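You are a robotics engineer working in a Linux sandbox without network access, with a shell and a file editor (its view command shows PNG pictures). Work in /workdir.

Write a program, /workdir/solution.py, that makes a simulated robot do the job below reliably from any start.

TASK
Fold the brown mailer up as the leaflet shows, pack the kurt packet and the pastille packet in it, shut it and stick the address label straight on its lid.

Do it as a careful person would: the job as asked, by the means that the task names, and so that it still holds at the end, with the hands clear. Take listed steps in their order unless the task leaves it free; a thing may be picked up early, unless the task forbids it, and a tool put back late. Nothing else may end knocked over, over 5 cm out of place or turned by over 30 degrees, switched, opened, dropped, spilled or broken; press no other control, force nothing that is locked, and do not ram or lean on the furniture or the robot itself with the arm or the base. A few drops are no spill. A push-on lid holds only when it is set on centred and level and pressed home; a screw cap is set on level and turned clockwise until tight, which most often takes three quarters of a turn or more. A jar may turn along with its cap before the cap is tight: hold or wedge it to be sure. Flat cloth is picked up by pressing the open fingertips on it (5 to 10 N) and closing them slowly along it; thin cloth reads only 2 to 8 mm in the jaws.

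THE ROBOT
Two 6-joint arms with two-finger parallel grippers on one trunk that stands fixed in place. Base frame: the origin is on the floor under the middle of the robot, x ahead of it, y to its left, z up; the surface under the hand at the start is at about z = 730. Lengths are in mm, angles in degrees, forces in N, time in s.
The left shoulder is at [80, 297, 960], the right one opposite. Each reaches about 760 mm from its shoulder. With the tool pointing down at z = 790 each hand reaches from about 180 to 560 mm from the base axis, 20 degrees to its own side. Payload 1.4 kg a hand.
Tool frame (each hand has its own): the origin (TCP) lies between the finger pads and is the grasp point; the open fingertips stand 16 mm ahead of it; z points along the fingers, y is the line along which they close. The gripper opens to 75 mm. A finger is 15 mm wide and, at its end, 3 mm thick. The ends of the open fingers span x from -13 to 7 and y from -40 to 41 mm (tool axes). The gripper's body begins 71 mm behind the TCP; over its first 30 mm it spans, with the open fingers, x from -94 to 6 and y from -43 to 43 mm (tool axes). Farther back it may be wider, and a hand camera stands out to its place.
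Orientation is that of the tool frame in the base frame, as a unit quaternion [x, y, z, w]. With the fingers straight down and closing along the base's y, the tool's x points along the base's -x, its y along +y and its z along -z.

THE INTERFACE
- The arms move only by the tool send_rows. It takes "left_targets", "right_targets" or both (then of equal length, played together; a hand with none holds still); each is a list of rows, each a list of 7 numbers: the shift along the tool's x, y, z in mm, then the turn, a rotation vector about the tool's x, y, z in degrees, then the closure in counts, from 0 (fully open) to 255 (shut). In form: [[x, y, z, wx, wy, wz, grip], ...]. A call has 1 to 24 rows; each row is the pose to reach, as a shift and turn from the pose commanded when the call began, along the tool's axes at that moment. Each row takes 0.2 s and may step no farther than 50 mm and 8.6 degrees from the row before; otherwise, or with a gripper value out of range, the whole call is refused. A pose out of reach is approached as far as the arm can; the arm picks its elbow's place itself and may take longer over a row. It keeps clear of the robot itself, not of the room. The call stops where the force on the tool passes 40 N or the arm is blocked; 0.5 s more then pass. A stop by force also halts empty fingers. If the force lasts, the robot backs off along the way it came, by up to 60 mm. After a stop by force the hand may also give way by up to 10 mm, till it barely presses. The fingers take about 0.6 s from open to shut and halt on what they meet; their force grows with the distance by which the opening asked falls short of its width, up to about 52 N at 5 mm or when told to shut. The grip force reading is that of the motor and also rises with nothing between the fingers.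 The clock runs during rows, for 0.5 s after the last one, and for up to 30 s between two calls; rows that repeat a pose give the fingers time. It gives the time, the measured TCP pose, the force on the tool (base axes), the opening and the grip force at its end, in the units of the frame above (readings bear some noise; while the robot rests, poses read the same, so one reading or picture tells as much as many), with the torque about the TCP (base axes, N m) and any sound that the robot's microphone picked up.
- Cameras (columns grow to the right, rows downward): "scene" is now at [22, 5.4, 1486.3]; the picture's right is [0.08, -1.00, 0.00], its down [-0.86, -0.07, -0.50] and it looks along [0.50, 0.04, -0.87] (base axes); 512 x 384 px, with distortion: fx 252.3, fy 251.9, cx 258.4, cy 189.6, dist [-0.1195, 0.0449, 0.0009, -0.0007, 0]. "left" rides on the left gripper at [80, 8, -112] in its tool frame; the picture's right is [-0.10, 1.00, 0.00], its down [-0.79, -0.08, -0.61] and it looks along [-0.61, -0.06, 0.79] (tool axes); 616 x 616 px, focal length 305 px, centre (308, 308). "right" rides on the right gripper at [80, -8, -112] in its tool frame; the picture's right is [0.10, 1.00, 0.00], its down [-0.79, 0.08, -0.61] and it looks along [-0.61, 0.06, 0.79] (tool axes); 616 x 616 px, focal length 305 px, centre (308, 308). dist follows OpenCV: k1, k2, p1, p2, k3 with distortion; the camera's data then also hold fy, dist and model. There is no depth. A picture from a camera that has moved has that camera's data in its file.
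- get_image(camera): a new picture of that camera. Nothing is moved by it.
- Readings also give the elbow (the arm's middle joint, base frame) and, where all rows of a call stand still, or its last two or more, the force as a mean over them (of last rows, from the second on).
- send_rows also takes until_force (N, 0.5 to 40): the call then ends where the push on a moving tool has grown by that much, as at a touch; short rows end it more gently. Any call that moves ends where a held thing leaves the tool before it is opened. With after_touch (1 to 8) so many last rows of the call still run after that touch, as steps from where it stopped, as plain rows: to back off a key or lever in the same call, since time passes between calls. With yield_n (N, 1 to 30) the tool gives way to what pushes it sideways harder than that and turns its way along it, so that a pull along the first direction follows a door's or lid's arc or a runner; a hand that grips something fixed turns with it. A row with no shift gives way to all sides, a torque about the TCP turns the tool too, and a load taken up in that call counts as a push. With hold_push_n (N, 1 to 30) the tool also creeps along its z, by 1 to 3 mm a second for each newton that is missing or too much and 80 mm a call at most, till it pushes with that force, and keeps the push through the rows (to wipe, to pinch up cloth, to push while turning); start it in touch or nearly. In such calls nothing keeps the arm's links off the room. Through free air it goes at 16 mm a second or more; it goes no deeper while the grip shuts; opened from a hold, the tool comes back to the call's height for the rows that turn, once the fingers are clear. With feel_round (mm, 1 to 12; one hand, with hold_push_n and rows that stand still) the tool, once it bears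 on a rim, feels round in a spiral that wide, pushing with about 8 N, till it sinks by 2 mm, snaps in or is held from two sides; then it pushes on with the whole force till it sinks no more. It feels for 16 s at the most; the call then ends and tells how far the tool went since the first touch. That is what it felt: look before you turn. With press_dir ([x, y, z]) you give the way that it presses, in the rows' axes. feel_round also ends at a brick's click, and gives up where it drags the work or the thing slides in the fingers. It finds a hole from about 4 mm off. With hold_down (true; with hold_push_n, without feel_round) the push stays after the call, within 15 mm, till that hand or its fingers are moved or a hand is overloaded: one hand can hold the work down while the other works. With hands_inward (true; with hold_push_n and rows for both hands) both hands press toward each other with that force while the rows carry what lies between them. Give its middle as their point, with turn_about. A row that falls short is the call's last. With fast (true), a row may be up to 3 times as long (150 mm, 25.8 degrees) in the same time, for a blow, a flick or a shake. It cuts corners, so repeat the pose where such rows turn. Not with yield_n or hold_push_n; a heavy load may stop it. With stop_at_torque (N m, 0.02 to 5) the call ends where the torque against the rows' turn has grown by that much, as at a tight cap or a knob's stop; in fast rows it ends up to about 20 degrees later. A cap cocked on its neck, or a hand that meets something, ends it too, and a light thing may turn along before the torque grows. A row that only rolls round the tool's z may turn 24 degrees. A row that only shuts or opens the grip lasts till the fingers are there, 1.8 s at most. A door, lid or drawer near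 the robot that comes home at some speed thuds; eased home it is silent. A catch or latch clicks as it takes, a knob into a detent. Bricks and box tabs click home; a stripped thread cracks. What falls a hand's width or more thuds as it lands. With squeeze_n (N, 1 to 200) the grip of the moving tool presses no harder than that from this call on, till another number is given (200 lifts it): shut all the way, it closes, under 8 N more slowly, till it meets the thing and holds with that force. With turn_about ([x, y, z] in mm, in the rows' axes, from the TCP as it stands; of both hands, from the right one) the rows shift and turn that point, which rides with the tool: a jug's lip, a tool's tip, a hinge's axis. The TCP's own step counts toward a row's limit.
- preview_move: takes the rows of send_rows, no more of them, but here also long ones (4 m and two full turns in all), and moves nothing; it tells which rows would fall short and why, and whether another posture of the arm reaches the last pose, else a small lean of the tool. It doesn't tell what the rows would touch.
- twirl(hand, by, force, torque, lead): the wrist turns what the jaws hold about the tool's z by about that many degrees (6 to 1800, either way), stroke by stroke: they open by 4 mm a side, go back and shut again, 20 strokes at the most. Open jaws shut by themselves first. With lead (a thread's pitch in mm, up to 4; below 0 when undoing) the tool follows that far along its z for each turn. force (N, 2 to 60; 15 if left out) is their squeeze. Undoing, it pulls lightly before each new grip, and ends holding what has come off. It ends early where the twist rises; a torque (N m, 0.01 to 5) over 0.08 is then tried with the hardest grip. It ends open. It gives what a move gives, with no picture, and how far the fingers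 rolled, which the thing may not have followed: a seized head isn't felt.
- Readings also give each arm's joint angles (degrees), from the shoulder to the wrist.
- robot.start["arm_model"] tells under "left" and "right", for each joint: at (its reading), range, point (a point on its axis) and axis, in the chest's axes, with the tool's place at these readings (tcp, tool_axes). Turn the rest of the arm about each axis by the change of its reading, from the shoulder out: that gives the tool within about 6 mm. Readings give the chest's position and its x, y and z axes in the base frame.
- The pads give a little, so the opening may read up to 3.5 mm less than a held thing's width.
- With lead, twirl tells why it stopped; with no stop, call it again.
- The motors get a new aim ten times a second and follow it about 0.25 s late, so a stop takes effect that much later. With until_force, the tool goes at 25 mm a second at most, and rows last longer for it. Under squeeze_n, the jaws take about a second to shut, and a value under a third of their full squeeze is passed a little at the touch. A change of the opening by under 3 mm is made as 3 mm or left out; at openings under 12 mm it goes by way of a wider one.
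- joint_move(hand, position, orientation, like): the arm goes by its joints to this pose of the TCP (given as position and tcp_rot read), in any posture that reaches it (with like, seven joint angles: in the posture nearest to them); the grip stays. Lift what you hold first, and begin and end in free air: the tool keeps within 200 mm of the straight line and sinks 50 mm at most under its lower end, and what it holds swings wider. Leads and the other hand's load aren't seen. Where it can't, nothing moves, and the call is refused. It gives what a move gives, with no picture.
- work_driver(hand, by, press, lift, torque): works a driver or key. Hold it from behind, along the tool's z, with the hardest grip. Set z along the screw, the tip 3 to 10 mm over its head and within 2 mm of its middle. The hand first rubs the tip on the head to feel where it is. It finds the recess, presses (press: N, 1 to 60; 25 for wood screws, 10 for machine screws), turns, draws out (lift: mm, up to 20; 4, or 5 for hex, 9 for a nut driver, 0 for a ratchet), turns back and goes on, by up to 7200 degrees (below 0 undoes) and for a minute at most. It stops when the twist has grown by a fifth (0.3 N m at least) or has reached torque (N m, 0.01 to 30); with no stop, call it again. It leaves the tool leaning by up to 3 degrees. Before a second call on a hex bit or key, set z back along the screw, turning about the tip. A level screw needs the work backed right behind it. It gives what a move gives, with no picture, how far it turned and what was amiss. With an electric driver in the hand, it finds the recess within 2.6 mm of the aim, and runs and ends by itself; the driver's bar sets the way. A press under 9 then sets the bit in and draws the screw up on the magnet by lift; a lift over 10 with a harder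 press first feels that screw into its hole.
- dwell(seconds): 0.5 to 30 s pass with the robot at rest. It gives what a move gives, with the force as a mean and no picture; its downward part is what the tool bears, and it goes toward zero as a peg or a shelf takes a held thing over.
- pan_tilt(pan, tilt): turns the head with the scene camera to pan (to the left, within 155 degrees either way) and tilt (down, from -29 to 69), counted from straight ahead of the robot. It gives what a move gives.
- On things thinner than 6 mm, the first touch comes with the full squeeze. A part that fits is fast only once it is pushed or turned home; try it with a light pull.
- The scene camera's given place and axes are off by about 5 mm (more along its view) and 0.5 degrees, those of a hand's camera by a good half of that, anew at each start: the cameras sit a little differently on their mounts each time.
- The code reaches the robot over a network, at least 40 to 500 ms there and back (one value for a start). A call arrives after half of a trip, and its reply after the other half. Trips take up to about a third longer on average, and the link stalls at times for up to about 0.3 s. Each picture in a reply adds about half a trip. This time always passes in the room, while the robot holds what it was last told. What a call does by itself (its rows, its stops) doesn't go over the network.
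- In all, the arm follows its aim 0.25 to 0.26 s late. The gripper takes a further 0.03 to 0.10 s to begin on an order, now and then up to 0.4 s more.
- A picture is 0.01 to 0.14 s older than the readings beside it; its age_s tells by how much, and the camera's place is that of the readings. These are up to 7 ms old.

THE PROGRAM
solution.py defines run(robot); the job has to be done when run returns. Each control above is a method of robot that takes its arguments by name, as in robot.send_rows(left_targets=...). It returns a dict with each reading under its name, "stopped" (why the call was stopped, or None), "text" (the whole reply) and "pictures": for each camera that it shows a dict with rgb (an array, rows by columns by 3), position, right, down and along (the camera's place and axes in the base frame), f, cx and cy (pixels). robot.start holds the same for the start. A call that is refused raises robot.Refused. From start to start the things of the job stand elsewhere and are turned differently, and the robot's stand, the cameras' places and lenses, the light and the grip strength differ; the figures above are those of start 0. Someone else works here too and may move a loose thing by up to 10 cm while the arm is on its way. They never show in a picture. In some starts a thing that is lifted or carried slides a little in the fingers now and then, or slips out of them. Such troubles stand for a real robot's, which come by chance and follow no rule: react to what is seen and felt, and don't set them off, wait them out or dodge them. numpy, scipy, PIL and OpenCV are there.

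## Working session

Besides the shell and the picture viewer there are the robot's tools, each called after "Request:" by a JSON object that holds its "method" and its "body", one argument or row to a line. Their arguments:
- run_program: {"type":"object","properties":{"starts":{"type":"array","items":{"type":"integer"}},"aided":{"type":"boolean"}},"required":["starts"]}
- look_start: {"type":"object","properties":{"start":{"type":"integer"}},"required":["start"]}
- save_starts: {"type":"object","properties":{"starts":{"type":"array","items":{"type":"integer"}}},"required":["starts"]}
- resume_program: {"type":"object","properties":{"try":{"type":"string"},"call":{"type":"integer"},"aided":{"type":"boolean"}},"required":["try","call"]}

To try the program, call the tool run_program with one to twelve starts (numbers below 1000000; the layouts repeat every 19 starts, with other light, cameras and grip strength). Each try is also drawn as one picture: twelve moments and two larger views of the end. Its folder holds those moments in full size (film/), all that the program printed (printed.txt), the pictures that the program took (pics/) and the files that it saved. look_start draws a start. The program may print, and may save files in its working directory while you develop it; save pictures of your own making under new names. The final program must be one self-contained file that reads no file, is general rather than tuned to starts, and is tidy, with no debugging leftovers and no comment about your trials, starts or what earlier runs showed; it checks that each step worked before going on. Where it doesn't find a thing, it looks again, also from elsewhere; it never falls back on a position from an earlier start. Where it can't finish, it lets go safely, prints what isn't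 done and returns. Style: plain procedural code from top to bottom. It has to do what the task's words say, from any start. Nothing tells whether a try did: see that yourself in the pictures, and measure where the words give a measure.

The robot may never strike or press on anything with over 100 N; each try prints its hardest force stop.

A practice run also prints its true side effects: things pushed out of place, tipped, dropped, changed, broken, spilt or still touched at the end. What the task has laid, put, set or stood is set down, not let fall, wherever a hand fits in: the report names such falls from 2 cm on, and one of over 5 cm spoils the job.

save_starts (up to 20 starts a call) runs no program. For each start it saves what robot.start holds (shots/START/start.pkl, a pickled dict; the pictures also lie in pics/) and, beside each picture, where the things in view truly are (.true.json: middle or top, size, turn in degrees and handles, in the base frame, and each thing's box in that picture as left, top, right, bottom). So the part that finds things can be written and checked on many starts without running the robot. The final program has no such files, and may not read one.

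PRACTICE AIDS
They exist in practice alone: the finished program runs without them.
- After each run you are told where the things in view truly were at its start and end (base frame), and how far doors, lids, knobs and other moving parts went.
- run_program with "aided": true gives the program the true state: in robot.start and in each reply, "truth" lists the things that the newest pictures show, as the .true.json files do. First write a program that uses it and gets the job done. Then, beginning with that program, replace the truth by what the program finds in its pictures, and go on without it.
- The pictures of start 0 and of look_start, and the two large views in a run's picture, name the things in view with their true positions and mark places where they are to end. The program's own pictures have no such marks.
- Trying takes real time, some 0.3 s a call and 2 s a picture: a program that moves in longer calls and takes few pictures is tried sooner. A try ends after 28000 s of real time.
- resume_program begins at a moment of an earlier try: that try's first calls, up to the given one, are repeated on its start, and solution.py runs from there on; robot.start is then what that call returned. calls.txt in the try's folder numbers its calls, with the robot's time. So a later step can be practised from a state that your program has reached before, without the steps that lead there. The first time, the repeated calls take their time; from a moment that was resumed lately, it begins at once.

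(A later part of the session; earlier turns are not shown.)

Request:
{"method": "run_program", "body": {
  "starts": [239,242,243,244,245,246,247,248,249,250,252,257],
  "aided": true
}}

```text
start 239: the program ran to its end; ended at 653 s after 344 calls; force stops 0; side effects: none; picture: runs/071_start239/film.png
truly, at the start (base frame, mm): brown mailer middle [418.0, -147.0, 731.0], turned -11.0 degrees; kurt packet middle [328.0, 293.0, 740.0], turned -153.0 degrees; brown mailer inside top [419.0, -143.0, 733.0], turned -11.0 degrees; pastille packet middle [469.0, 277.0, 739.0], turned 4.0 degrees; address label middle [314.0, -393.0, 805.0], turned -55.0 degrees; brown mailer left lid wing middle [345.0, 61.0, 731.0], turned to 0.0 degrees (shut 90.0, open 0.0); brown mailer left back ear middle [314.0, -31.0, 731.0], turned to 0.0 degrees (shut 90.0, open 0.0); brown mailer lid middle [454.0, 40.0, 731.0], turned to -0.0 degrees (shut 90.0, open 0.0); brown mailer tuck flap middle [470.0, 128.0, 731.0], turned to -0.0 degrees (shut 90.0, open 0.0); brown mailer back wall middle [436.0, -53.0, 731.0], turned to -0.0 degrees (shut 90.0, open 0.0); brown mailer left front ear middle [279.0, -216.0, 731.0], turned to -0.0 degrees (shut 90.0, open 0.0); label feeder middle [341.0, -375.0, 767.0], turned -55.0 degrees; brown mailer front wall middle [401.0, -240.0, 731.0], turned to 0.0 degrees (shut 90.0, open 0.0); brown mailer left outer wall middle [291.0, -122.0, 731.0], turned to 0.0 degrees (shut 90.0, open 0.0); brown mailer left wall top middle [256.0, -116.0, 731.0], turned to 0.0 degrees (shut 90.0, open 0.0); brown mailer left inner wall middle [223.0, -110.0, 731.0], turned to 0.0 degrees (shut 90.0, open 0.0)
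truly, at the end (base frame, mm): brown mailer middle [406.0, 52.0, 731.0], turned -84.0 degrees; kurt packet middle [407.0, 81.0, 743.0], turned -86.0 degrees; brown mailer inside top [410.0, 52.0, 733.0], turned -84.0 degrees; pastille packet middle [412.0, 17.0, 742.0], turned 95.0 degrees; brown mailer tuck flap middle [379.0, 49.0, 896.0], turned to 70.9 degrees (shut 90.0, open 0.0); brown mailer left lid wing middle [407.0, 142.0, 838.0], turned to 84.4 degrees (shut 90.0, open 0.0); brown mailer front wall middle [343.0, 45.0, 763.0], turned to 90.0 degrees (shut 90.0, open 0.0); brown mailer left wall top middle [396.0, 147.0, 795.0], turned to 85.4 degrees (shut 90.0, open 0.0); brown mailer right lid wing middle [426.0, -36.0, 838.0], turned to 83.1 degrees (shut 90.0, open 0.0); brown mailer left outer wall middle [396.0, 150.0, 763.0], turned to 89.6 degrees (shut 90.0, open 0.0); brown mailer left inner wall middle [397.0, 143.0, 764.0], turned to 93.9 degrees (shut 90.0, open 0.0); brown mailer right front ear middle [381.0, -46.0, 762.0], turned to 89.6 degrees (shut 90.0, open 0.0); brown mailer right wall top middle [416.0, -43.0, 794.0], turned to 90.7 degrees (shut 90.0, open 0.0); brown mailer lid middle [437.0, 55.0, 848.0], turned to 29.4 degrees (shut 90.0, open 0.0); brown mailer right inner wall middle [416.0, -39.0, 763.0], turned to 88.6 degrees (shut 90.0, open 0.0); brown mailer back wall middle [469.0, 58.0, 763.0], turned to 91.1 degrees (shut 90.0, open 0.0)
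truly, parts that move: brown mailer left lid wing turns from 90 (shut) to 0 (open) degrees: 0 at the start, 0 to 95.3 on the way, 84.4 at the end; brown mailer left back ear turns from 90 (shut) to 0 (open) degrees: 0 at the start, 0 to 90.5 on the way, 89.6 at the end; brown mailer lid turns from 90 (shut) to 0 (open) degrees: -0 at the start, -0.3 to 51.4 on the way, 29.4 at the end; brown mailer tuck flap turns from 90 (shut) to 0 (open) degrees: -0 at the start, -1.6 to 122.9 on the way, 70.9 at the end; brown mailer back wall turns from 90 (shut) to 0 (open) degrees: -0 at the start, -0.1 to 91.2 on the way, 91.1 at the end; brown mailer left front ear turns from 90 (shut) to 0 (open) degrees: -0 at the start, -1.2 to 90 on the way, 89.6 at the end; brown mailer front wall turns from 90 (shut) to 0 (open) degrees: 0 at the start, 0 to 93.4 on the way, 90 at the end; brown mailer left outer wall turns from 90 (shut) to 0 (open) degrees: 0 at the start, -0.5 to 90.4 on the way, 89.6 at the end

start 242: the program ran to its end; ended at 605 s after 315 calls; force stops 2, the hardest at 40 N; side effects: none; picture: runs/071_start242/film.png
truly, at the start (base frame, mm): brown mailer middle [331.0, -115.0, 731.0], turned -107.0 degrees; kurt packet middle [355.0, 296.0, 740.0], turned 173.0 degrees; brown mailer inside top [335.0, -117.0, 733.0], turned -107.0 degrees; pastille packet middle [527.0, 162.0, 739.0], turned 154.0 degrees; address label middle [358.0, -437.0, 805.0], turned -60.0 degrees; brown mailer right outer wall middle [294.0, -240.0, 731.0], turned to 0.0 degrees (shut 90.0, open 0.0); brown mailer left inner wall middle [388.0, 75.0, 731.0], turned to 0.0 degrees (shut 90.0, open 0.0); brown mailer right back ear middle [386.0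, -261.0, 731.0], turned to 0.0 degrees (shut 90.0, open 0.0); brown mailer left front ear middle [276.0, 30.0, 731.0], turned to -0.0 degrees (shut 90.0, open 0.0); brown mailer left wall top middle [378.0, 42.0, 731.0], turned to 0.0 degrees (shut 90.0, open 0.0); brown mailer right wall top middle [284.0, -273.0, 731.0], turned to 0.0 degrees (shut 90.0, open 0.0); brown mailer left outer wall middle [368.0, 9.0, 731.0], turned to 0.0 degrees (shut 90.0, open 0.0); brown mailer back wall middle [423.0, -143.0, 731.0], turned to -0.0 degrees (shut 90.0, open 0.0); brown mailer right inner wall middle [274.0, -306.0, 731.0], turned to 0.0 degrees (shut 90.0, open 0.0); brown mailer right front ear middle [206.0, -207.0, 731.0], turned to -0.0 degrees (shut 90.0, open 0.0); brown mailer front wall middle [240.0, -88.0, 731.0], turned to 0.0 degrees (shut 90.0, open 0.0)
truly, at the end (base frame, mm): brown mailer middle [480.0, -32.0, 731.0], turned -102.0 degrees; kurt packet middle [349.0, 412.0, 740.0], turned -178.0 degrees; brown mailer inside top [484.0, -33.0, 733.0], turned -102.0 degrees; pastille packet middle [543.0, 361.0, 739.0], turned 128.0 degrees; address label middle [358.0, -437.0, 805.0], turned -60.0 degrees; brown mailer right inner wall middle [442.0, -213.0, 784.0], turned to 0.3 degrees (shut 90.0, open 0.0); brown mailer right lid wing middle [527.0, -155.0, 858.0], turned to -1.2 degrees (shut 90.0, open 0.0); brown mailer right wall top middle [448.0, -184.0, 766.0], turned to 0.2 degrees (shut 90.0, open 0.0); brown mailer left wall top middle [499.0, 61.0, 795.0], turned to 75.8 degrees (shut 90.0, open 0.0); brown mailer left lid wing middle [572.0, 61.0, 858.0], turned to 0.3 degrees (shut 90.0, open 0.0); brown mailer right outer wall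 middle [454.0, -155.0, 748.0], turned to 31.2 degrees (shut 90.0, open 0.0); brown mailer left outer wall middle [500.0, 64.0, 763.0], turned to 89.7 degrees (shut 90.0, open 0.0); brown mailer right front ear middle [426.0, -120.0, 761.0], turned to 86.2 degrees (shut 90.0, open 0.0); brown mailer left inner wall middle [499.0, 57.0, 765.0], turned to 103.3 degrees (shut 90.0, open 0.0); brown mailer right back ear middle [496.0, -135.0, 763.0], turned to 86.1 degrees (shut 90.0, open 0.0); brown mailer left back ear middle [535.0, 53.0, 763.0], turned to 89.6 degrees (shut 90.0, open 0.0)
truly, parts that move: brown mailer right outer wall turns from 90 (shut) to 0 (open) degrees: 0 at the start, -0.1 to 41 on the way, 31.2 at the end; brown mailer left inner wall turns from 90 (shut) to 0 (open) degrees: 0 at the start, -0.1 to 110.6 on the way, 103.3 at the end; brown mailer right back ear turns from 90 (shut) to 0 (open) degrees: 0 at the start, 0 to 93.3 on the way, 86.1 at the end; brown mailer left front ear turns from 90 (shut) to 0 (open) degrees: -0 at the start, -1.3 to 89.9 on the way, 89.6 at the end; brown mailer left wall top turns from 90 (shut) to 0 (open) degrees: 0 at the start, 0 to 80.3 on the way, 75.8 at the end; brown mailer right wall top turns from 90 (shut) to 0 (open) degrees: 0 at the start, -0.1 to 1.3 on the way, 0.2 at the end; brown mailer left outer wall turns from 90 (shut) to 0 (open) degrees: 0 at the start, -0.1 to 90.4 on the way, 89.7 at the end; brown mailer back wall turns from 90 (shut) to 0 (open) degrees: -0 at the start, -0 to 89 on the way, 87.6 at the end

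start 243: the program ran to its end; ended at 654 s after 383 calls; force stops 0; side effects: none; picture: runs/071_start243/film.png
truly, at the start (base frame, mm): brown mailer middle [391.0, -62.0, 731.0], turned 131.0 degrees; kurt packet middle [325.0, 248.0, 740.0], turned 111.0 degrees; brown mailer inside top [388.0, -65.0, 733.0], turned 131.0 degrees; pastille packet middle [374.0, 454.0, 739.0], turned -32.0 degrees; address label middle [295.0, -416.0, 805.0], turned -111.0 degrees; brown mailer right inner wall middle [260.0, 88.0, 731.0], turned to 0.0 degrees (shut 90.0, open 0.0); brown mailer right wall top middle [282.0, 62.0, 731.0], turned to 0.0 degrees (shut 90.0, open 0.0); brown mailer right front ear middle [380.0, 93.0, 731.0], turned to -0.0 degrees (shut 90.0, open 0.0); brown mailer right outer wall middle [305.0, 36.0, 731.0], turned to 0.0 degrees (shut 90.0, open 0.0); brown mailer right back ear middle [238.0, -31.0, 731.0], turned to 0.0 degrees (shut 90.0, open 0.0); brown mailer back wall middle [319.0, -125.0, 731.0], turned to -0.0 degrees (shut 90.0, open 0.0); brown mailer right lid wing middle [174.0, -104.0, 731.0], turned to 0.0 degrees (shut 90.0, open 0.0); brown mailer lid middle [248.0, -187.0, 731.0], turned to -0.0 degrees (shut 90.0, open 0.0); brown mailer front wall middle [462.0, 0.0, 731.0], turned to 0.0 degrees (shut 90.0, open 0.0); brown mailer tuck flap middle [180.0, -246.0, 731.0], turned to -0.0 degrees (shut 90.0, open 0.0); brown mailer left back ear middle [401.0, -217.0, 731.0], turned to 0.0 degrees (shut 90.0, open 0.0)
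truly, at the end (base frame, mm): brown mailer middle [419.0, 56.0, 731.0], turned -85.0 degrees; kurt packet middle [421.0, 84.0, 743.0], turned 92.0 degrees; brown mailer inside top [423.0, 56.0, 733.0], turned -85.0 degrees; pastille packet middle [421.0, 20.0, 742.0], turned -86.0 degrees; address label middle [295.0, -416.0, 805.0], turned -111.0 degrees; brown mailer tuck flap middle [398.0, 54.0, 902.0], turned to 72.1 degrees (shut 90.0, open 0.0); brown mailer front wall middle [355.0, 50.0, 763.0], turned to 89.5 degrees (shut 90.0, open 0.0); brown mailer left lid wing middle [425.0, 146.0, 841.0], turned to 83.2 degrees (shut 90.0, open 0.0); brown mailer left wall top middle [411.0, 151.0, 795.0], turned to 79.2 degrees (shut 90.0, open 0.0); brown mailer right lid wing middle [440.0, -34.0, 841.0], turned to 79.8 degrees (shut 90.0, open 0.0); brown mailer right front ear middle [392.0, -42.0, 762.0], turned to 89.6 degrees (shut 90.0, open 0.0); brown mailer left outer wall middle [411.0, 154.0, 763.0], turned to 89.6 degrees (shut 90.0, open 0.0); brown mailer left inner wall middle [412.0, 147.0, 765.0], turned to 100.0 degrees (shut 90.0, open 0.0); brown mailer right wall top middle [427.0, -39.0, 794.0], turned to 91.5 degrees (shut 90.0, open 0.0); brown mailer lid middle [454.0, 59.0, 850.0], turned to 25.5 degrees (shut 90.0, open 0.0); brown mailer right inner wall middle [427.0, -35.0, 763.0], turned to 87.9 degrees (shut 90.0, open 0.0)
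truly, parts that move: brown mailer right inner wall turns from 90 (shut) to 0 (open) degrees: 0 at the start, 0 to 106.6 on the way, 87.9 at the end; brown mailer right wall top turns from 90 (shut) to 0 (open) degrees: 0 at the start, 0 to 99.5 on the way, 91.5 at the end; brown mailer right front ear turns from 90 (shut) to 0 (open) degrees: -0 at the start, -1 to 90 on the way, 89.6 at the end; brown mailer right outer wall turns from 90 (shut) to 0 (open) degrees: 0 at the start, -0.3 to 90.4 on the way, 89.5 at the end; brown mailer right back ear turns from 90 (shut) to 0 (open) degrees: 0 at the start, 0 to 94.1 on the way, 89.6 at the end; brown mailer back wall turns from 90 (shut) to 0 (open) degrees: -0 at the start, -0.1 to 91.2 on the way, 91.1 at the end; brown mailer right lid wing turns from 90 (shut) to 0 (open) degrees: 0 at the start, -0.9 to 93.6 on the way, 79.8 at the end; brown mailer lid turns from 90 (shut) to 0 (open) degrees: -0 at the start, -0.7 to 44.3 on the way, 25.5 at the end

start 244: the program ran to its end; ended at 628 s after 342 calls; force stops 0; side effects: none; picture: runs/071_start244/film.png
truly, at the start (base frame, mm): brown mailer middle [424.0, 29.0, 731.0], turned -109.0 degrees; kurt packet middle [562.0, 293.0, 740.0], turned 125.0 degrees; brown mailer inside top [427.0, 28.0, 733.0], turned -109.0 degrees; pastille packet middle [414.0, 303.0, 739.0], turned -20.0 degrees; address label middle [301.0, -404.0, 805.0], turned -74.0 degrees; brown mailer right inner wall middle [358.0, -159.0, 731.0], turned to 0.0 degrees (shut 90.0, open 0.0); brown mailer right wall top middle [369.0, -126.0, 731.0], turned to 0.0 degrees (shut 90.0, open 0.0); brown mailer right outer wall middle [381.0, -93.0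, 731.0], turned to 0.0 degrees (shut 90.0, open 0.0); brown mailer right back ear middle [472.0, -119.0, 731.0], turned to 0.0 degrees (shut 90.0, open 0.0); brown mailer right front ear middle [294.0, -56.0, 731.0], turned to -0.0 degrees (shut 90.0, open 0.0); brown mailer left front ear middle [376.0, 177.0, 731.0], turned to -0.0 degrees (shut 90.0, open 0.0); brown mailer left outer wall middle [467.0, 152.0, 731.0], turned to 0.0 degrees (shut 90.0, open 0.0); brown mailer left wall top middle [478.0, 185.0, 731.0], turned to 0.0 degrees (shut 90.0, open 0.0); brown mailer left inner wall middle [490.0, 217.0, 731.0], turned to 0.0 degrees (shut 90.0, open 0.0); brown mailer front wall middle [334.0, 61.0, 731.0], turned to 0.0 degrees (shut 90.0, open 0.0); brown mailer right lid wing middle [567.0, -138.0, 731.0], turned to 0.0 degrees (shut 90.0, open 0.0)
truly, at the end (base frame, mm): brown mailer middle [427.0, 49.0, 731.0], turned -86.0 degrees; kurt packet middle [424.0, 77.0, 743.0], turned 90.0 degrees; brown mailer inside top [431.0, 50.0, 733.0], turned -86.0 degrees; pastille packet middle [430.0, 13.0, 742.0], turned -88.0 degrees; address label middle [301.0, -404.0, 805.0], turned -74.0 degrees; brown mailer tuck flap middle [410.0, 48.0, 907.0], turned to 67.7 degrees (shut 90.0, open 0.0); brown mailer front wall middle [363.0, 45.0, 763.0], turned to 89.5 degrees (shut 90.0, open 0.0); brown mailer left lid wing middle [437.0, 142.0, 843.0], turned to 79.2 degrees (shut 90.0, open 0.0); brown mailer left wall top middle [421.0, 145.0, 795.0], turned to 90.4 degrees (shut 90.0, open 0.0); brown mailer right front ear middle [398.0, -48.0, 762.0], turned to 89.6 degrees (shut 90.0, open 0.0); brown mailer right lid wing middle [448.0, -41.0,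 843.0], turned to 78.8 degrees (shut 90.0, open 0.0); brown mailer right wall top middle [433.0, -46.0, 794.0], turned to 90.9 degrees (shut 90.0, open 0.0); brown mailer lid middle [464.0, 52.0, 851.0], turned to 23.3 degrees (shut 90.0, open 0.0); brown mailer left outer wall middle [421.0, 148.0, 763.0], turned to 89.5 degrees (shut 90.0, open 0.0); brown mailer left inner wall middle [421.0, 141.0, 763.0], turned to 89.0 degrees (shut 90.0, open 0.0); brown mailer right inner wall middle [433.0, -42.0, 763.0], turned to 88.5 degrees (shut 90.0, open 0.0)
truly, parts that move: brown mailer right inner wall turns from 90 (shut) to 0 (open) degrees: 0 at the start, 0 to 102.2 on the way, 88.5 at the end; brown mailer right wall top turns from 90 (shut) to 0 (open) degrees: 0 at the start, 0 to 99.4 on the way, 90.9 at the end; brown mailer right outer wall turns from 90 (shut) to 0 (open) degrees: 0 at the start, -0.3 to 90.4 on the way, 89.5 at the end; brown mailer right back ear turns from 90 (shut) to 0 (open) degrees: 0 at the start, 0 to 93.5 on the way, 89.6 at the end; brown mailer right front ear turns from 90 (shut) to 0 (open) degrees: -0 at the start, -1.1 to 90.1 on the way, 89.6 at the end; brown mailer left front ear turns from 90 (shut) to 0 (open) degrees: -0 at the start, -1.1 to 90 on the way, 89.6 at the end; brown mailer left outer wall turns from 90 (shut) to 0 (open) degrees: 0 at the start, -0.1 to 90.4 on the way, 89.5 at the end; brown mailer left wall top turns from 90 (shut) to 0 (open) degrees: 0 at the start, 0 to 97.5 on the way, 90.4 at the end

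start 245: the program ran to its end; ended at 447 s after 238 calls; force stops 0; side effects: none; picture: runs/071_start245/film.png
truly, at the start (base frame, mm): brown mailer middle [356.0, -79.0, 731.0], turned -56.0 degrees; kurt packet middle [273.0, 404.0, 740.0], turned 1.0 degrees; brown mailer inside top [359.0, -77.0, 733.0], turned -56.0 degrees; pastille packet middle [418.0, 266.0, 739.0], turned 55.0 degrees; address label middle [298.0, -365.0, 805.0], turned -120.0 degrees; brown mailer front wall middle [277.0, -132.0, 731.0], turned to 0.0 degrees (shut 90.0, open 0.0); brown mailer left front ear middle [209.0, -28.0, 731.0], turned to -0.0 degrees (shut 90.0, open 0.0); brown mailer left outer wall middle [284.0, 29.0, 731.0], turned to 0.0 degrees (shut 90.0, open 0.0); brown mailer back wall middle [435.0, -26.0, 731.0], turned to -0.0 degrees (shut 90.0, open 0.0); brown mailer right front ear middle [346.0, -234.0, 731.0], turned to -0.0 degrees (shut 90.0, open 0.0); brown mailer right outer wall middle [428.0, -187.0, 731.0], turned to 0.0 degrees (shut 90.0, open 0.0); brown mailer left wall top middle [265.0, 58.0, 731.0], turned to 0.0 degrees (shut 90.0, open 0.0); brown mailer left inner wall middle [246.0, 87.0, 731.0], turned to 0.0 degrees (shut 90.0, open 0.0); brown mailer left back ear middle [366.0, 76.0, 731.0], turned to 0.0 degrees (shut 90.0, open 0.0); brown mailer right wall top middle [447.0, -216.0, 731.0], turned to 0.0 degrees (shut 90.0, open 0.0); brown mailer right back ear middle [503.0, -130.0, 731.0], turned to 0.0 degrees (shut 90.0, open 0.0)
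truly, at the end (base frame, mm): brown mailer middle [372.0, -83.0, 731.0], turned -100.0 degrees; kurt packet middle [273.0, 404.0, 740.0], turned 1.0 degrees; brown mailer inside top [376.0, -83.0, 733.0], turned -100.0 degrees; pastille packet middle [422.0, 371.0, 739.0], turned 85.0 degrees; address label middle [298.0, -365.0, 805.0], turned -120.0 degrees; brown mailer right front ear middle [306.0, -169.0, 770.0], turned to 85.8 degrees (shut 90.0, open 0.0); brown mailer left front ear middle [341.0, 22.0, 770.0], turned to 86.1 degrees (shut 90.0, open 0.0); brown mailer right inner wall middle [340.0, -260.0, 790.0], turned to 0.6 degrees (shut 90.0, open 0.0); brown mailer right wall top middle [345.0, -233.0, 770.0], turned to 0.5 degrees (shut 90.0, open 0.0); brown mailer right outer wall middle [350.0, -205.0, 750.0], turned to 34.9 degrees (shut 90.0, open 0.0); brown mailer front wall middle [297.0, -69.0, 760.0], turned to 67.8 degrees (shut 90.0, open 0.0); brown mailer right back ear middle [418.0, -190.0, 773.0], turned to 85.6 degrees (shut 90.0, open 0.0); brown mailer left wall top middle [399.0, 67.0, 770.0], turned to 0.6 degrees (shut 90.0, open 0.0); brown mailer left outer wall middle [394.0, 40.0, 750.0], turned to 35.8 degrees (shut 90.0, open 0.0); brown mailer left inner wall middle [404.0, 94.0, 791.0], turned to 0.7 degrees (shut 90.0, open 0.0); brown mailer left back ear middle [453.0, 2.0, 773.0], turned to 84.1 degrees (shut 90.0, open 0.0)
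truly, parts that move: brown mailer front wall turns from 90 (shut) to 0 (open) degrees: 0 at the start, 0 to 93.7 on the way, 67.8 at the end; brown mailer left front ear turns from 90 (shut) to 0 (open) degrees: -0 at the start, -1.2 to 88.2 on the way, 86.1 at the end; brown mailer left outer wall turns from 90 (shut) to 0 (open) degrees: 0 at the start, -0.8 to 41.3 on the way, 35.8 at the end; brown mailer back wall turns from 90 (shut) to 0 (open) degrees: -0 at the start, -0.1 to 85.5 on the way, 46.1 at the end; brown mailer right front ear turns from 90 (shut) to 0 (open) degrees: -0 at the start, -1.2 to 88.3 on the way, 85.8 at the end; brown mailer right outer wall turns from 90 (shut) to 0 (open) degrees: 0 at the start, -0.5 to 40.9 on the way, 34.9 at the end; brown mailer left wall top turns from 90 (shut) to 0 (open) degrees: 0 at the start, 0 to 1.3 on the way, 0.6 at the end; brown mailer left inner wall turns from 90 (shut) to 0 (open) degrees: 0 at the start, 0 to 1.4 on the way, 0.7 at the end

start 246: the program ran to its end; ended at 321 s after 186 calls; force stops 0; side effects: none; picture: runs/071_start246/film.png
truly, at the start (base frame, mm): brown mailer middle [443.0, 67.0, 731.0], turned -123.0 degrees; kurt packet middle [291.0, 396.0, 740.0], turned -94.0 degrees; brown mailer inside top [446.0, 65.0, 733.0], turned -123.0 degrees; pastille packet middle [337.0, 253.0, 739.0], turned 94.0 degrees; address label middle [480.0, -373.0, 805.0], turned -71.0 degrees; brown mailer right front ear middle [296.0, 15.0, 731.0], turned to -0.0 degrees (shut 90.0, open 0.0); brown mailer right wall top middle [352.0, -71.0, 731.0], turned to 0.0 degrees (shut 90.0, open 0.0); brown mailer right inner wall middle [333.0, -99.0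, 731.0], turned to 0.0 degrees (shut 90.0, open 0.0); brown mailer left front ear middle [432.0, 222.0, 731.0], turned to -0.0 degrees (shut 90.0, open 0.0); brown mailer front wall middle [363.0, 119.0, 731.0], turned to 0.0 degrees (shut 90.0, open 0.0); brown mailer right outer wall middle [371.0, -42.0, 731.0], turned to 0.0 degrees (shut 90.0, open 0.0); brown mailer left outer wall middle [514.0, 175.0, 731.0], turned to 0.0 degrees (shut 90.0, open 0.0); brown mailer right back ear middle [453.0, -88.0, 731.0], turned to 0.0 degrees (shut 90.0, open 0.0); brown mailer left wall top middle [533.0, 204.0, 731.0], turned to 0.0 degrees (shut 90.0, open 0.0); brown mailer left inner wall middle [552.0, 233.0, 731.0], turned to 0.0 degrees (shut 90.0, open 0.0); brown mailer back wall middle [522.0, 14.0, 731.0], turned to -0.0 degrees (shut 90.0, open 0.0)
truly, at the end (base frame, mm): brown mailer middle [427.0, 39.0, 731.0], turned -87.0 degrees; kurt packet middle [291.0, 396.0, 740.0], turned -94.0 degrees; brown mailer inside top [431.0, 40.0, 733.0], turned -87.0 degrees; pastille packet middle [434.0, 411.0, 739.0], turned 65.0 degrees; address label middle [480.0, -373.0, 805.0], turned -71.0 degrees; brown mailer front wall middle [351.0, 35.0, 760.0], turned to 66.8 degrees (shut 90.0, open 0.0); brown mailer left front ear middle [345.0, 159.0, 759.0], turned to -0.9 degrees (shut 90.0, open 0.0); brown mailer left outer wall middle [421.0, 169.0, 732.0], turned to 0.7 degrees (shut 90.0, open 0.0); brown mailer right inner wall middle [438.0, -156.0, 747.0], turned to -0.6 degrees (shut 90.0, open 0.0); brown mailer left wall top middle [419.0, 204.0, 732.0], turned to 0.2 degrees (shut 90.0, open 0.0); brown mailer right wall top middle [436.0, -125.0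, 733.0], turned to 24.4 degrees (shut 90.0, open 0.0); brown mailer right front ear middle [382.0, -69.0, 770.0], turned to 67.5 degrees (shut 90.0, open 0.0); brown mailer back wall middle [515.0, 44.0, 752.0], turned to 41.2 degrees (shut 90.0, open 0.0); brown mailer left back ear middle [508.0, 167.0, 751.0], turned to 0.2 degrees (shut 90.0, open 0.0); brown mailer left inner wall middle [417.0, 238.0, 733.0], turned to 0.1 degrees (shut 90.0, open 0.0); brown mailer right outer wall middle [434.0, -91.0, 732.0], turned to 0.0 degrees (shut 90.0, open 0.0)
truly, parts that move: brown mailer right front ear turns from 90 (shut) to 0 (open) degrees: -0 at the start, -1 to 67.5 on the way, 67.5 at the end; brown mailer right wall top turns from 90 (shut) to 0 (open) degrees: 0 at the start, -0.1 to 24.4 on the way, 24.4 at the end; brown mailer right inner wall turns from 90 (shut) to 0 (open) degrees: 0 at the start, -1.2 to 0.4 on the way, -0.6 at the end; brown mailer left front ear turns from 90 (shut) to 0 (open) degrees: -0 at the start, -1 to 0.2 on the way, -0.9 at the end; brown mailer front wall turns from 90 (shut) to 0 (open) degrees: 0 at the start, 0 to 93.6 on the way, 66.8 at the end; brown mailer right outer wall turns from 90 (shut) to 0 (open) degrees: 0 at the start, -0.2 to 2.6 on the way, 0 at the end; brown mailer left outer wall turns from 90 (shut) to 0 (open) degrees: 0 at the start, 0 to 1 on the way, 0.7 at the end; brown mailer right back ear turns from 90 (shut) to 0 (open) degrees: 0 at the start, 0 to 87 on the way, 84.9 at the end

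start 247: the program ran to its end; ended at 648 s after 380 calls; force stops 0; side effects: none; picture: runs/071_start247/film.png
truly, at the start (base frame, mm): brown mailer middle [418.0, 52.0, 731.0], turned -132.0 degrees; kurt packet middle [549.0, 519.0, 740.0], turned 119.0 degrees; brown mailer inside top [421.0, 49.0, 733.0], turned -132.0 degrees; pastille packet middle [305.0, 373.0, 739.0], turned 162.0 degrees; address label middle [431.0, -371.0, 805.0], turned -67.0 degrees; brown mailer right wall top middle [309.0, -71.0, 731.0], turned to 0.0 degrees (shut 90.0, open 0.0); brown mailer right inner wall middle [286.0, -97.0, 731.0], turned to 0.0 degrees (shut 90.0, open 0.0); brown mailer right outer wall middle [332.0, -45.0, 731.0], turned to 0.0 degrees (shut 90.0, open 0.0); brown mailer right front ear middle [265.0, 22.0, 731.0], turned to -0.0 degrees (shut 90.0, open 0.0); brown mailer right back ear middle [406.0, -103.0, 731.0], turned to 0.0 degrees (shut 90.0, open 0.0); brown mailer front wall middle [347.0, 115.0, 731.0], turned to 0.0 degrees (shut 90.0, open 0.0); brown mailer left front ear middle [429.0, 207.0, 731.0], turned to -0.0 degrees (shut 90.0, open 0.0); brown mailer back wall middle [490.0, -11.0, 731.0], turned to -0.0 degrees (shut 90.0, open 0.0); brown mailer right lid wing middle [487.0, -157.0, 731.0], turned to 0.0 degrees (shut 90.0, open 0.0); brown mailer left outer wall middle [504.0, 149.0, 731.0], turned to 0.0 degrees (shut 90.0, open 0.0); brown mailer left wall top middle [527.0, 175.0, 731.0], turned to 0.0 degrees (shut 90.0, open 0.0)
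truly, at the end (base frame, mm): brown mailer middle [419.0, 50.0, 731.0], turned -84.0 degrees; kurt packet middle [418.0, 78.0, 743.0], turned 92.0 degrees; brown mailer inside top [423.0, 51.0, 733.0], turned -84.0 degrees; pastille packet middle [426.0, 14.0, 742.0], turned 95.0 degrees; address label middle [431.0, -371.0, 805.0], turned -67.0 degrees; brown mailer tuck flap middle [400.0, 48.0, 902.0], turned to 73.1 degrees (shut 90.0, open 0.0); brown mailer front wall middle [356.0, 44.0, 763.0], turned to 89.5 degrees (shut 90.0, open 0.0); brown mailer left lid wing middle [424.0, 142.0, 841.0], turned to 80.2 degrees (shut 90.0, open 0.0); brown mailer left wall top middle [410.0, 145.0, 794.0], turned to 92.3 degrees (shut 90.0, open 0.0); brown mailer right front ear middle [394.0, -48.0, 762.0], turned to 89.6 degrees (shut 90.0, open 0.0); brown mailer right lid wing middle [442.0, -39.0, 841.0], turned to 79.6 degrees (shut 90.0, open 0.0); brown mailer right wall top middle [429.0, -45.0, 794.0], turned to 90.9 degrees (shut 90.0, open 0.0); brown mailer lid middle [454.0, 54.0, 851.0], turned to 25.2 degrees (shut 90.0, open 0.0); brown mailer left outer wall middle [410.0, 148.0, 763.0], turned to 89.6 degrees (shut 90.0, open 0.0); brown mailer left inner wall middle [410.0, 141.0, 763.0], turned to 87.1 degrees (shut 90.0, open 0.0); brown mailer right inner wall middle [429.0, -41.0, 763.0], turned to 88.4 degrees (shut 90.0, open 0.0)
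truly, parts that move: brown mailer right wall top turns from 90 (shut) to 0 (open) degrees: 0 at the start, 0 to 99.4 on the way, 90.9 at the end; brown mailer right inner wall turns from 90 (shut) to 0 (open) degrees: 0 at the start, 0 to 109.8 on the way, 88.4 at the end; brown mailer right outer wall turns from 90 (shut) to 0 (open) degrees: 0 at the start, -0.5 to 90.4 on the way, 89.5 at the end; brown mailer right front ear turns from 90 (shut) to 0 (open) degrees: -0 at the start, -1.1 to 90 on the way, 89.6 at the end; brown mailer right back ear turns from 90 (shut) to 0 (open) degrees: 0 at the start, 0 to 93 on the way, 89.6 at the end; brown mailer front wall turns from 90 (shut) to 0 (open) degrees: 0 at the start, 0 to 94.2 on the way, 89.5 at the end; brown mailer left front ear turns from 90 (shut) to 0 (open) degrees: -0 at the start, -1.1 to 90 on the way, 89.6 at the end; brown mailer back wall turns from 90 (shut) to 0 (open) degrees: -0 at the start, -0 to 91.2 on the way, 91.1 at the end

start 248: the program ran to its end; ended at 730 s after 378 calls; force stops 2, the hardest at 43 N; side effects: none; picture: runs/071_start248/film.png
truly, at the start (base frame, mm): brown mailer middle [367.0, 29.0, 731.0], turned -131.0 degrees; kurt packet middle [306.0, 308.0, 740.0], turned -124.0 degrees; brown mailer inside top [370.0, 26.0, 733.0], turned -131.0 degrees; pastille packet middle [486.0, 340.0, 739.0], turned -49.0 degrees; address label middle [361.0, -331.0, 805.0], turned -74.0 degrees; brown mailer right wall top middle [259.0, -96.0, 731.0], turned to 0.0 degrees (shut 90.0, open 0.0); brown mailer right outer wall middle [282.0, -69.0, 731.0], turned to 0.0 degrees (shut 90.0, open 0.0); brown mailer right inner wall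 middle [237.0, -122.0, 731.0], turned to 0.0 degrees (shut 90.0, open 0.0); brown mailer right front ear middle [215.0, -3.0, 731.0], turned to -0.0 degrees (shut 90.0, open 0.0); brown mailer left front ear middle [377.0, 184.0, 731.0], turned to -0.0 degrees (shut 90.0, open 0.0); brown mailer right back ear middle [358.0, -126.0, 731.0], turned to 0.0 degrees (shut 90.0, open 0.0); brown mailer front wall middle [296.0, 91.0, 731.0], turned to 0.0 degrees (shut 90.0, open 0.0); brown mailer left outer wall middle [453.0, 127.0, 731.0], turned to 0.0 degrees (shut 90.0, open 0.0); brown mailer back wall middle [440.0, -34.0, 731.0], turned to -0.0 degrees (shut 90.0, open 0.0); brown mailer left wall top middle [476.0, 153.0, 731.0], turned to 0.0 degrees (shut 90.0, open 0.0); brown mailer left inner wall middle [498.0, 179.0, 731.0], turned to 0.0 degrees (shut 90.0, open 0.0)
truly, at the end (base frame, mm): brown mailer middle [426.0, 51.0, 731.0], turned -87.0 degrees; kurt packet middle [430.0, 78.0, 743.0], turned -91.0 degrees; brown mailer inside top [430.0, 51.0, 733.0], turned -87.0 degrees; pastille packet middle [426.0, 14.0, 742.0], turned -88.0 degrees; address label middle [361.0, -332.0, 805.0], turned -74.0 degrees; brown mailer tuck flap middle [406.0, 50.0, 904.0], turned to 69.8 degrees (shut 90.0, open 0.0); brown mailer left lid wing middle [436.0, 143.0, 842.0], turned to 80.3 degrees (shut 90.0, open 0.0); brown mailer front wall middle [362.0, 48.0, 763.0], turned to 89.5 degrees (shut 90.0, open 0.0); brown mailer left wall top middle [421.0, 146.0, 795.0], turned to 88.0 degrees (shut 90.0, open 0.0); brown mailer right front ear middle [394.0, -46.0, 762.0], turned to 89.6 degrees (shut 90.0, open 0.0); brown mailer right lid wing middle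 [444.0, -40.0, 842.0], turned to 79.4 degrees (shut 90.0, open 0.0); brown mailer left outer wall middle [421.0, 149.0, 763.0], turned to 89.5 degrees (shut 90.0, open 0.0); brown mailer left inner wall middle [422.0, 142.0, 764.0], turned to 91.3 degrees (shut 90.0, open 0.0); brown mailer right wall top middle [430.0, -44.0, 794.0], turned to 91.7 degrees (shut 90.0, open 0.0); brown mailer lid middle [461.0, 53.0, 851.0], turned to 24.7 degrees (shut 90.0, open 0.0); brown mailer right inner wall middle [430.0, -40.0, 763.0], turned to 87.7 degrees (shut 90.0, open 0.0)
truly, parts that move: brown mailer right wall top turns from 90 (shut) to 0 (open) degrees: 0 at the start, 0 to 99.5 on the way, 91.7 at the end; brown mailer right outer wall turns from 90 (shut) to 0 (open) degrees: 0 at the start, -0.1 to 90.4 on the way, 89.5 at the end; brown mailer right inner wall turns from 90 (shut) to 0 (open) degrees: 0 at the start, 0 to 109.6 on the way, 87.7 at the end; brown mailer right front ear turns from 90 (shut) to 0 (open) degrees: -0 at the start, -1.2 to 90.1 on the way, 89.6 at the end; brown mailer left front ear turns from 90 (shut) to 0 (open) degrees: -0 at the start, -1.2 to 90 on the way, 89.6 at the end; brown mailer right back ear turns from 90 (shut) to 0 (open) degrees: 0 at the start, 0 to 95.6 on the way, 89.6 at the end; brown mailer front wall turns from 90 (shut) to 0 (open) degrees: 0 at the start, 0 to 93.5 on the way, 89.5 at the end; brown mailer left outer wall turns from 90 (shut) to 0 (open) degrees: 0 at the start, -0.7 to 90.4 on the way, 89.5 at the end

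start 249: the program ran to its end; ended at 642 s after 383 calls; force stops 0; side effects: none; picture: runs/071_start249/film.png
truly, at the start (base frame, mm): brown mailer middle [423.0, -63.0, 731.0], turned -121.0 degrees; kurt packet middle [258.0, 208.0, 740.0], turned -116.0 degrees; brown mailer inside top [427.0, -65.0, 733.0], turned -121.0 degrees; pastille packet middle [389.0, 219.0, 739.0], turned 174.0 degrees; address label middle [325.0, -392.0, 805.0], turned -61.0 degrees; brown mailer right wall top middle [338.0, -204.0, 731.0], turned to 0.0 degrees (shut 90.0, open 0.0); brown mailer right outer wall middle [356.0, -174.0, 731.0], turned to 0.0 degrees (shut 90.0, open 0.0); brown mailer right inner wall middle [320.0, -233.0, 731.0], turned to 0.0 degrees (shut 90.0, open 0.0); brown mailer right back ear middle [440.0, -217.0, 731.0], turned to 0.0 degrees (shut 90.0, open 0.0); brown mailer right front ear middle [279.0, -120.0, 731.0], turned to -0.0 degrees (shut 90.0, open 0.0); label feeder middle [354.0, -376.0, 767.0], turned -61.0 degrees; brown mailer left front ear middle [407.0, 92.0, 731.0], turned to -0.0 degrees (shut 90.0, open 0.0); brown mailer front wall middle [342.0, -14.0, 731.0], turned to 0.0 degrees (shut 90.0, open 0.0); brown mailer back wall middle [505.0, -112.0, 731.0], turned to -0.0 degrees (shut 90.0, open 0.0); brown mailer right lid wing middle [529.0, -256.0, 731.0], turned to 0.0 degrees (shut 90.0, open 0.0); brown mailer left outer wall middle [490.0, 48.0, 731.0], turned to 0.0 degrees (shut 90.0, open 0.0)
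truly, at the end (base frame, mm): brown mailer middle [424.0, 50.0, 731.0], turned -88.0 degrees; kurt packet middle [427.0, 77.0, 743.0], turned -90.0 degrees; brown mailer inside top [428.0, 50.0, 733.0], turned -88.0 degrees; pastille packet middle [429.0, 14.0, 742.0], turned 92.0 degrees; address label middle [325.0, -392.0, 805.0], turned -61.0 degrees; brown mailer tuck flap middle [404.0, 49.0, 902.0], turned to 71.3 degrees (shut 90.0, open 0.0); brown mailer front wall middle [361.0, 47.0, 763.0], turned to 90.2 degrees (shut 90.0, open 0.0); brown mailer left lid wing middle [434.0, 140.0, 841.0], turned to 83.1 degrees (shut 90.0, open 0.0); brown mailer left wall top middle [420.0, 145.0, 795.0], turned to 78.8 degrees (shut 90.0, open 0.0); brown mailer right lid wing middle [442.0, -41.0, 841.0], turned to 79.7 degrees (shut 90.0, open 0.0); brown mailer right front ear middle [393.0, -47.0, 762.0], turned to 89.6 degrees (shut 90.0, open 0.0); brown mailer lid middle [459.0, 51.0, 850.0], turned to 25.2 degrees (shut 90.0, open 0.0); brown mailer right wall top middle [428.0, -45.0, 794.0], turned to 91.1 degrees (shut 90.0, open 0.0); brown mailer left outer wall middle [420.0, 148.0, 763.0], turned to 89.6 degrees (shut 90.0, open 0.0); brown mailer left inner wall middle [420.0, 141.0, 765.0], turned to 100.4 degrees (shut 90.0, open 0.0); leaflet middle [675.0, 278.0, 863.0], turned -81.0 degrees
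truly, parts that move: brown mailer right wall top turns from 90 (shut) to 0 (open) degrees: 0 at the start, 0 to 99.4 on the way, 91.1 at the end; brown mailer right outer wall turns from 90 (shut) to 0 (open) degrees: 0 at the start, -0.1 to 90.4 on the way, 89.5 at the end; brown mailer right inner wall turns from 90 (shut) to 0 (open) degrees: 0 at the start, 0 to 103.9 on the way, 88.2 at the end; brown mailer right back ear turns from 90 (shut) to 0 (open) degrees: 0 at the start, 0 to 96.1 on the way, 89.6 at the end; brown mailer right front ear turns from 90 (shut) to 0 (open) degrees: -0 at the start, -1.3 to 90 on the way, 89.6 at the end; brown mailer left front ear turns from 90 (shut) to 0 (open) degrees: -0 at the start, -1.3 to 89.6 on the way, 89.6 at the end; brown mailer front wall turns from 90 (shut) to 0 (open) degrees: 0 at the start, 0 to 92.1 on the way, 90.2 at the end; brown mailer back wall turns from 90 (shut) to 0 (open) degrees: -0 at the start, -0.1 to 91.2 on the way, 91.2 at the end

start 250: the program ran to its end; ended at 611 s after 345 calls; force stops 0; side effects: none; picture: runs/071_start250/film.png
truly, at the start (base frame, mm): brown mailer middle [503.0, -78.0, 731.0], turned 48.0 degrees; kurt packet middle [394.0, 370.0, 740.0], turned 1.0 degrees; brown mailer inside top [500.0, -76.0, 733.0], turned 48.0 degrees; pastille packet middle [515.0, 479.0, 739.0], turned -69.0 degrees; address label middle [405.0, -359.0, 805.0], turned -104.0 degrees; brown mailer left back ear middle [350.0, -106.0, 731.0], turned to 0.0 degrees (shut 90.0, open 0.0); brown mailer left lid wing middle [288.0, -31.0, 731.0], turned to 0.0 degrees (shut 90.0, open 0.0); brown mailer tuck flap middle [297.0, 110.0, 731.0],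 turned to -0.0 degrees (shut 90.0, open 0.0); brown mailer right lid wing middle [437.0, 132.0, 731.0], turned to 0.0 degrees (shut 90.0, open 0.0); brown mailer lid middle [364.0, 50.0, 731.0], turned to -0.0 degrees (shut 90.0, open 0.0); brown mailer left outer wall middle [415.0, -174.0, 731.0], turned to 0.0 degrees (shut 90.0, open 0.0); brown mailer left wall top middle [392.0, -200.0, 731.0], turned to 0.0 degrees (shut 90.0, open 0.0); brown mailer left inner wall middle [369.0, -225.0, 731.0], turned to 0.0 degrees (shut 90.0, open 0.0); brown mailer back wall middle [433.0, -14.0, 731.0], turned to -0.0 degrees (shut 90.0, open 0.0); brown mailer right back ear middle [517.0, 76.0, 731.0], turned to 0.0 degrees (shut 90.0, open 0.0); brown mailer left front ear middle [489.0, -233.0, 731.0], turned to -0.0 degrees (shut 90.0, open 0.0)
truly, at the end (base frame, mm): brown mailer middle [428.0, 48.0, 731.0], turned -86.0 degrees; kurt packet middle [430.0, 73.0, 743.0], turned -90.0 degrees; brown mailer inside top [432.0, 48.0, 733.0], turned -86.0 degrees; pastille packet middle [433.0, 8.0, 742.0], turned -86.0 degrees; address label middle [405.0, -359.0, 805.0], turned -104.0 degrees; brown mailer tuck flap middle [408.0, 46.0, 904.0], turned to 68.2 degrees (shut 90.0, open 0.0); brown mailer front wall middle [364.0, 43.0, 763.0], turned to 89.5 degrees (shut 90.0, open 0.0); brown mailer left lid wing middle [435.0, 140.0, 841.0], turned to 80.3 degrees (shut 90.0, open 0.0); brown mailer left wall top middle [422.0, 143.0, 794.0], turned to 92.7 degrees (shut 90.0, open 0.0); brown mailer right lid wing middle [449.0, -42.0, 841.0], turned to 79.8 degrees (shut 90.0, open 0.0); brown mailer right front ear middle [400.0, -50.0, 762.0], turned to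 89.6 degrees (shut 90.0, open 0.0); brown mailer right wall top middle [435.0, -47.0, 794.0], turned to 91.7 degrees (shut 90.0, open 0.0); brown mailer left outer wall middle [421.0, 146.0, 763.0], turned to 89.6 degrees (shut 90.0, open 0.0); brown mailer left inner wall middle [422.0, 139.0, 763.0], turned to 86.6 degrees (shut 90.0, open 0.0); brown mailer lid middle [463.0, 50.0, 850.0], turned to 25.4 degrees (shut 90.0, open 0.0); brown mailer right inner wall middle [435.0, -43.0, 763.0], turned to 87.6 degrees (shut 90.0, open 0.0)
truly, parts that move: brown mailer left back ear turns from 90 (shut) to 0 (open) degrees: 0 at the start, 0 to 90.1 on the way, 89.6 at the end; brown mailer left lid wing turns from 90 (shut) to 0 (open) degrees: 0 at the start, -1.1 to 91.8 on the way, 80.3 at the end; brown mailer tuck flap turns from 90 (shut) to 0 (open) degrees: -0 at the start, -2.5 to 73.8 on the way, 68.2 at the end; brown mailer right lid wing turns from 90 (shut) to 0 (open) degrees: 0 at the start, -0.2 to 97.9 on the way, 79.8 at the end; brown mailer lid turns from 90 (shut) to 0 (open) degrees: -0 at the start, -1.5 to 42.5 on the way, 25.4 at the end; brown mailer left outer wall turns from 90 (shut) to 0 (open) degrees: 0 at the start, -0.3 to 90.4 on the way, 89.6 at the end; brown mailer left wall top turns from 90 (shut) to 0 (open) degrees: 0 at the start, -0.1 to 99.5 on the way, 92.7 at the end; brown mailer left inner wall turns from 90 (shut) to 0 (open) degrees: 0 at the start, 0 to 108.7 on the way, 86.6 at the end

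start 252: the program ran to its end; ended at 458 s after 223 calls; force stops 0; side effects: none; picture: runs/071_start252/film.png
truly, at the start (base frame, mm): brown mailer middle [429.0, 91.0, 731.0], turned -55.0 degrees; kurt packet middle [376.0, 366.0, 740.0], turned 24.0 degrees; brown mailer inside top [432.0, 94.0, 733.0], turned -55.0 degrees; pastille packet middle [571.0, 498.0, 739.0], turned 169.0 degrees; address label middle [495.0, -280.0, 805.0], turned -128.0 degrees; brown mailer left inner wall middle [314.0, 254.0, 731.0], turned to 0.0 degrees (shut 90.0, open 0.0); brown mailer left wall top middle [334.0, 226.0, 731.0], turned to 0.0 degrees (shut 90.0, open 0.0); brown mailer left outer wall middle [354.0, 198.0, 731.0], turned to 0.0 degrees (shut 90.0, open 0.0); brown mailer left back ear middle [435.0, 247.0, 731.0], turned to 0.0 degrees (shut 90.0, open 0.0); brown mailer front wall middle [351.0, 36.0, 731.0], turned to 0.0 degrees (shut 90.0, open 0.0); brown mailer left front ear middle [280.0, 138.0, 731.0], turned to -0.0 degrees (shut 90.0, open 0.0); brown mailer right front ear middle [423.0, -64.0, 731.0], turned to -0.0 degrees (shut 90.0, open 0.0); brown mailer left lid wing middle [521.0, 291.0, 731.0], turned to 0.0 degrees (shut 90.0, open 0.0); brown mailer back wall middle [507.0, 146.0, 731.0], turned to -0.0 degrees (shut 90.0, open 0.0); brown mailer right outer wall middle [503.0, -15.0, 731.0], turned to 0.0 degrees (shut 90.0, open 0.0); brown mailer right wall top middle [524.0, -44.0, 731.0], turned to 0.0 degrees (shut 90.0, open 0.0)
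truly, at the end (base frame, mm): brown mailer middle [410.0, -7.0, 771.0], turned -113.0 degrees; kurt packet middle [350.0, 436.0, 740.0], turned 48.0 degrees; brown mailer inside top [414.0, -8.0, 770.0], turned -113.0 degrees; pastille packet middle [571.0, 498.0, 739.0], turned 169.0 degrees; address label middle [495.0, -280.0, 805.0], turned -128.0 degrees; brown mailer front wall middle [370.0, 10.0, 841.0], turned to 63.8 degrees (shut 90.0, open 0.0); brown mailer right front ear middle [359.0, -90.0, 834.0], turned to 86.0 degrees (shut 90.0, open 0.0); brown mailer left front ear middle [434.0, 91.0, 834.0], turned to 82.2 degrees (shut 90.0, open 0.0); brown mailer left inner wall middle [513.0, 146.0, 817.0], turned to 0.7 degrees (shut 90.0, open 0.0); brown mailer left wall top middle [491.0, 125.0, 801.0], turned to 0.5 degrees (shut 90.0, open 0.0); brown mailer left outer wall middle [469.0, 104.0, 785.0], turned to 34.7 degrees (shut 90.0, open 0.0); brown mailer right outer wall middle [373.0, -126.0, 786.0], turned to 35.7 degrees (shut 90.0, open 0.0); brown mailer right wall top middle [374.0, -157.0, 802.0], turned to 0.3 degrees (shut 90.0, open 0.0); brown mailer right back ear middle [447.0, -128.0, 760.0], turned to 84.9 degrees (shut 90.0, open 0.0); brown mailer back wall middle [486.0, -38.0, 731.0], turned to 38.3 degrees (shut 90.0, open 0.0); brown mailer right inner wall middle [375.0, -187.0, 818.0], turned to 0.4 degrees (shut 90.0, open 0.0)
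truly, parts that move: brown mailer left inner wall turns from 90 (shut) to 0 (open) degrees: 0 at the start, 0 to 1.4 on the way, 0.7 at the end; brown mailer left wall top turns from 90 (shut) to 0 (open) degrees: 0 at the start, -0.1 to 1.3 on the way, 0.5 at the end; brown mailer left outer wall turns from 90 (shut) to 0 (open) degrees: 0 at the start, -0.4 to 41.2 on the way, 34.7 at the end; brown mailer left back ear turns from 90 (shut) to 0 (open) degrees: 0 at the start, 0 to 86.8 on the way, 85.3 at the end; brown mailer front wall turns from 90 (shut) to 0 (open) degrees: 0 at the start, 0 to 92.7 on the way, 63.8 at the end; brown mailer left front ear turns from 90 (shut) to 0 (open) degrees: -0 at the start, -1.2 to 88.2 on the way, 82.2 at the end; brown mailer right front ear turns from 90 (shut) to 0 (open) degrees: -0 at the start, -1.2 to 88.5 on the way, 86 at the end; brown mailer left lid wing turns from 90 (shut) to 0 (open) degrees: 0 at the start, 0 to 0.2 on the way, 0.2 at the end

start 257: the program ran to its end; ended at 344 s after 210 calls; force stops 0; side effects: none; picture: runs/071_start257/film.png
truly, at the start (base frame, mm): brown mailer middle [356.0, 103.0, 731.0], turned -91.0 degrees; kurt packet middle [402.0, 444.0, 740.0], turned -34.0 degrees; brown mailer inside top [360.0, 103.0, 733.0], turned -91.0 degrees; pastille packet middle [514.0, 293.0, 739.0], turned 78.0 degrees; address label middle [439.0, -247.0, 805.0], turned -73.0 degrees; brown mailer right front ear middle [259.0, -19.0, 731.0], turned to -0.0 degrees (shut 90.0, open 0.0); brown mailer right outer wall middle [353.0, -27.0, 731.0], turned to 0.0 degrees (shut 90.0, open 0.0); brown mailer right wall top middle [352.0, -62.0, 731.0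], turned to 0.0 degrees (shut 90.0, open 0.0); brown mailer front wall middle [260.0, 105.0, 731.0], turned to 0.0 degrees (shut 90.0, open 0.0); brown mailer right inner wall middle [351.0, -96.0, 731.0], turned to 0.0 degrees (shut 90.0, open 0.0); brown mailer right back ear middle [447.0, -23.0, 731.0], turned to 0.0 degrees (shut 90.0, open 0.0); brown mailer left outer wall middle [359.0, 233.0, 731.0], turned to 0.0 degrees (shut 90.0, open 0.0); brown mailer left front ear middle [264.0, 228.0, 731.0], turned to -0.0 degrees (shut 90.0, open 0.0); brown mailer left wall top middle [359.0, 268.0, 731.0], turned to 0.0 degrees (shut 90.0, open 0.0); brown mailer left inner wall middle [360.0, 302.0, 731.0], turned to 0.0 degrees (shut 90.0, open 0.0); brown mailer back wall middle [451.0, 101.0, 731.0], turned to -0.0 degrees (shut 90.0, open 0.0)
truly, at the end (base frame, mm): brown mailer middle [456.0, 214.0, 732.0], turned -103.0 degrees; kurt packet middle [396.0, 509.0, 740.0], turned -62.0 degrees; brown mailer inside top [459.0, 213.0, 733.0], turned -103.0 degrees; pastille packet middle [504.0, 487.0, 739.0], turned 94.0 degrees; address label middle [438.0, -247.0, 805.0], turned -73.0 degrees; brown mailer right inner wall middle [412.0, 20.0, 732.0], turned to -0.0 degrees (shut 90.0, open 0.0); brown mailer right wall top middle [420.0, 53.0, 732.0], turned to -0.1 degrees (shut 90.0, open 0.0); brown mailer left front ear middle [402.0, 353.0, 755.0], turned to -0.5 degrees (shut 90.0, open 0.0); brown mailer right front ear middle [360.0, 112.0, 764.0], turned to 29.4 degrees (shut 90.0, open 0.0); brown mailer left inner wall middle [499.0, 408.0, 732.0], turned to 0.0 degrees (shut 90.0, open 0.0); brown mailer left wall top middle [491.0, 375.0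, 732.0], turned to 0.0 degrees (shut 90.0, open 0.0); brown mailer right outer wall middle [427.0, 87.0, 732.0], turned to 0.1 degrees (shut 90.0, open 0.0); brown mailer right back ear middle [505.0, 104.0, 772.0], turned to 87.5 degrees (shut 90.0, open 0.0); brown mailer left outer wall middle [484.0, 341.0, 732.0], turned to 0.0 degrees (shut 90.0, open 0.0); brown mailer left back ear middle [569.0, 315.0, 749.0], turned to 0.3 degrees (shut 90.0, open 0.0); brown mailer right lid wing middle [596.0, 70.0, 804.0], turned to 0.3 degrees (shut 90.0, open 0.0)
truly, parts that move: brown mailer right front ear turns from 90 (shut) to 0 (open) degrees: -0 at the start, -0.6 to 62.5 on the way, 29.4 at the end; brown mailer right outer wall turns from 90 (shut) to 0 (open) degrees: 0 at the start, -0.1 to 0.4 on the way, 0.1 at the end; brown mailer right wall top turns from 90 (shut) to 0 (open) degrees: 0 at the start, -0.1 to 0 on the way, -0.1 at the end; brown mailer front wall turns from 90 (shut) to 0 (open) degrees: 0 at the start, 0 to 94.2 on the way, 52.7 at the end; brown mailer right inner wall turns from 90 (shut) to 0 (open) degrees: 0 at the start, 0 to 0 on the way, -0 at the end; brown mailer right back ear turns from 90 (shut) to 0 (open) degrees: 0 at the start, 0 to 88.5 on the way, 87.5 at the end; brown mailer left outer wall turns from 90 (shut) to 0 (open) degrees: 0 at the start, 0 to 0.6 on the way, 0 at the end; brown mailer left front ear turns from 90 (shut) to 0 (open) degrees: -0 at the start, -0.6 to 0.3 on the way, -0.5 at the end
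```

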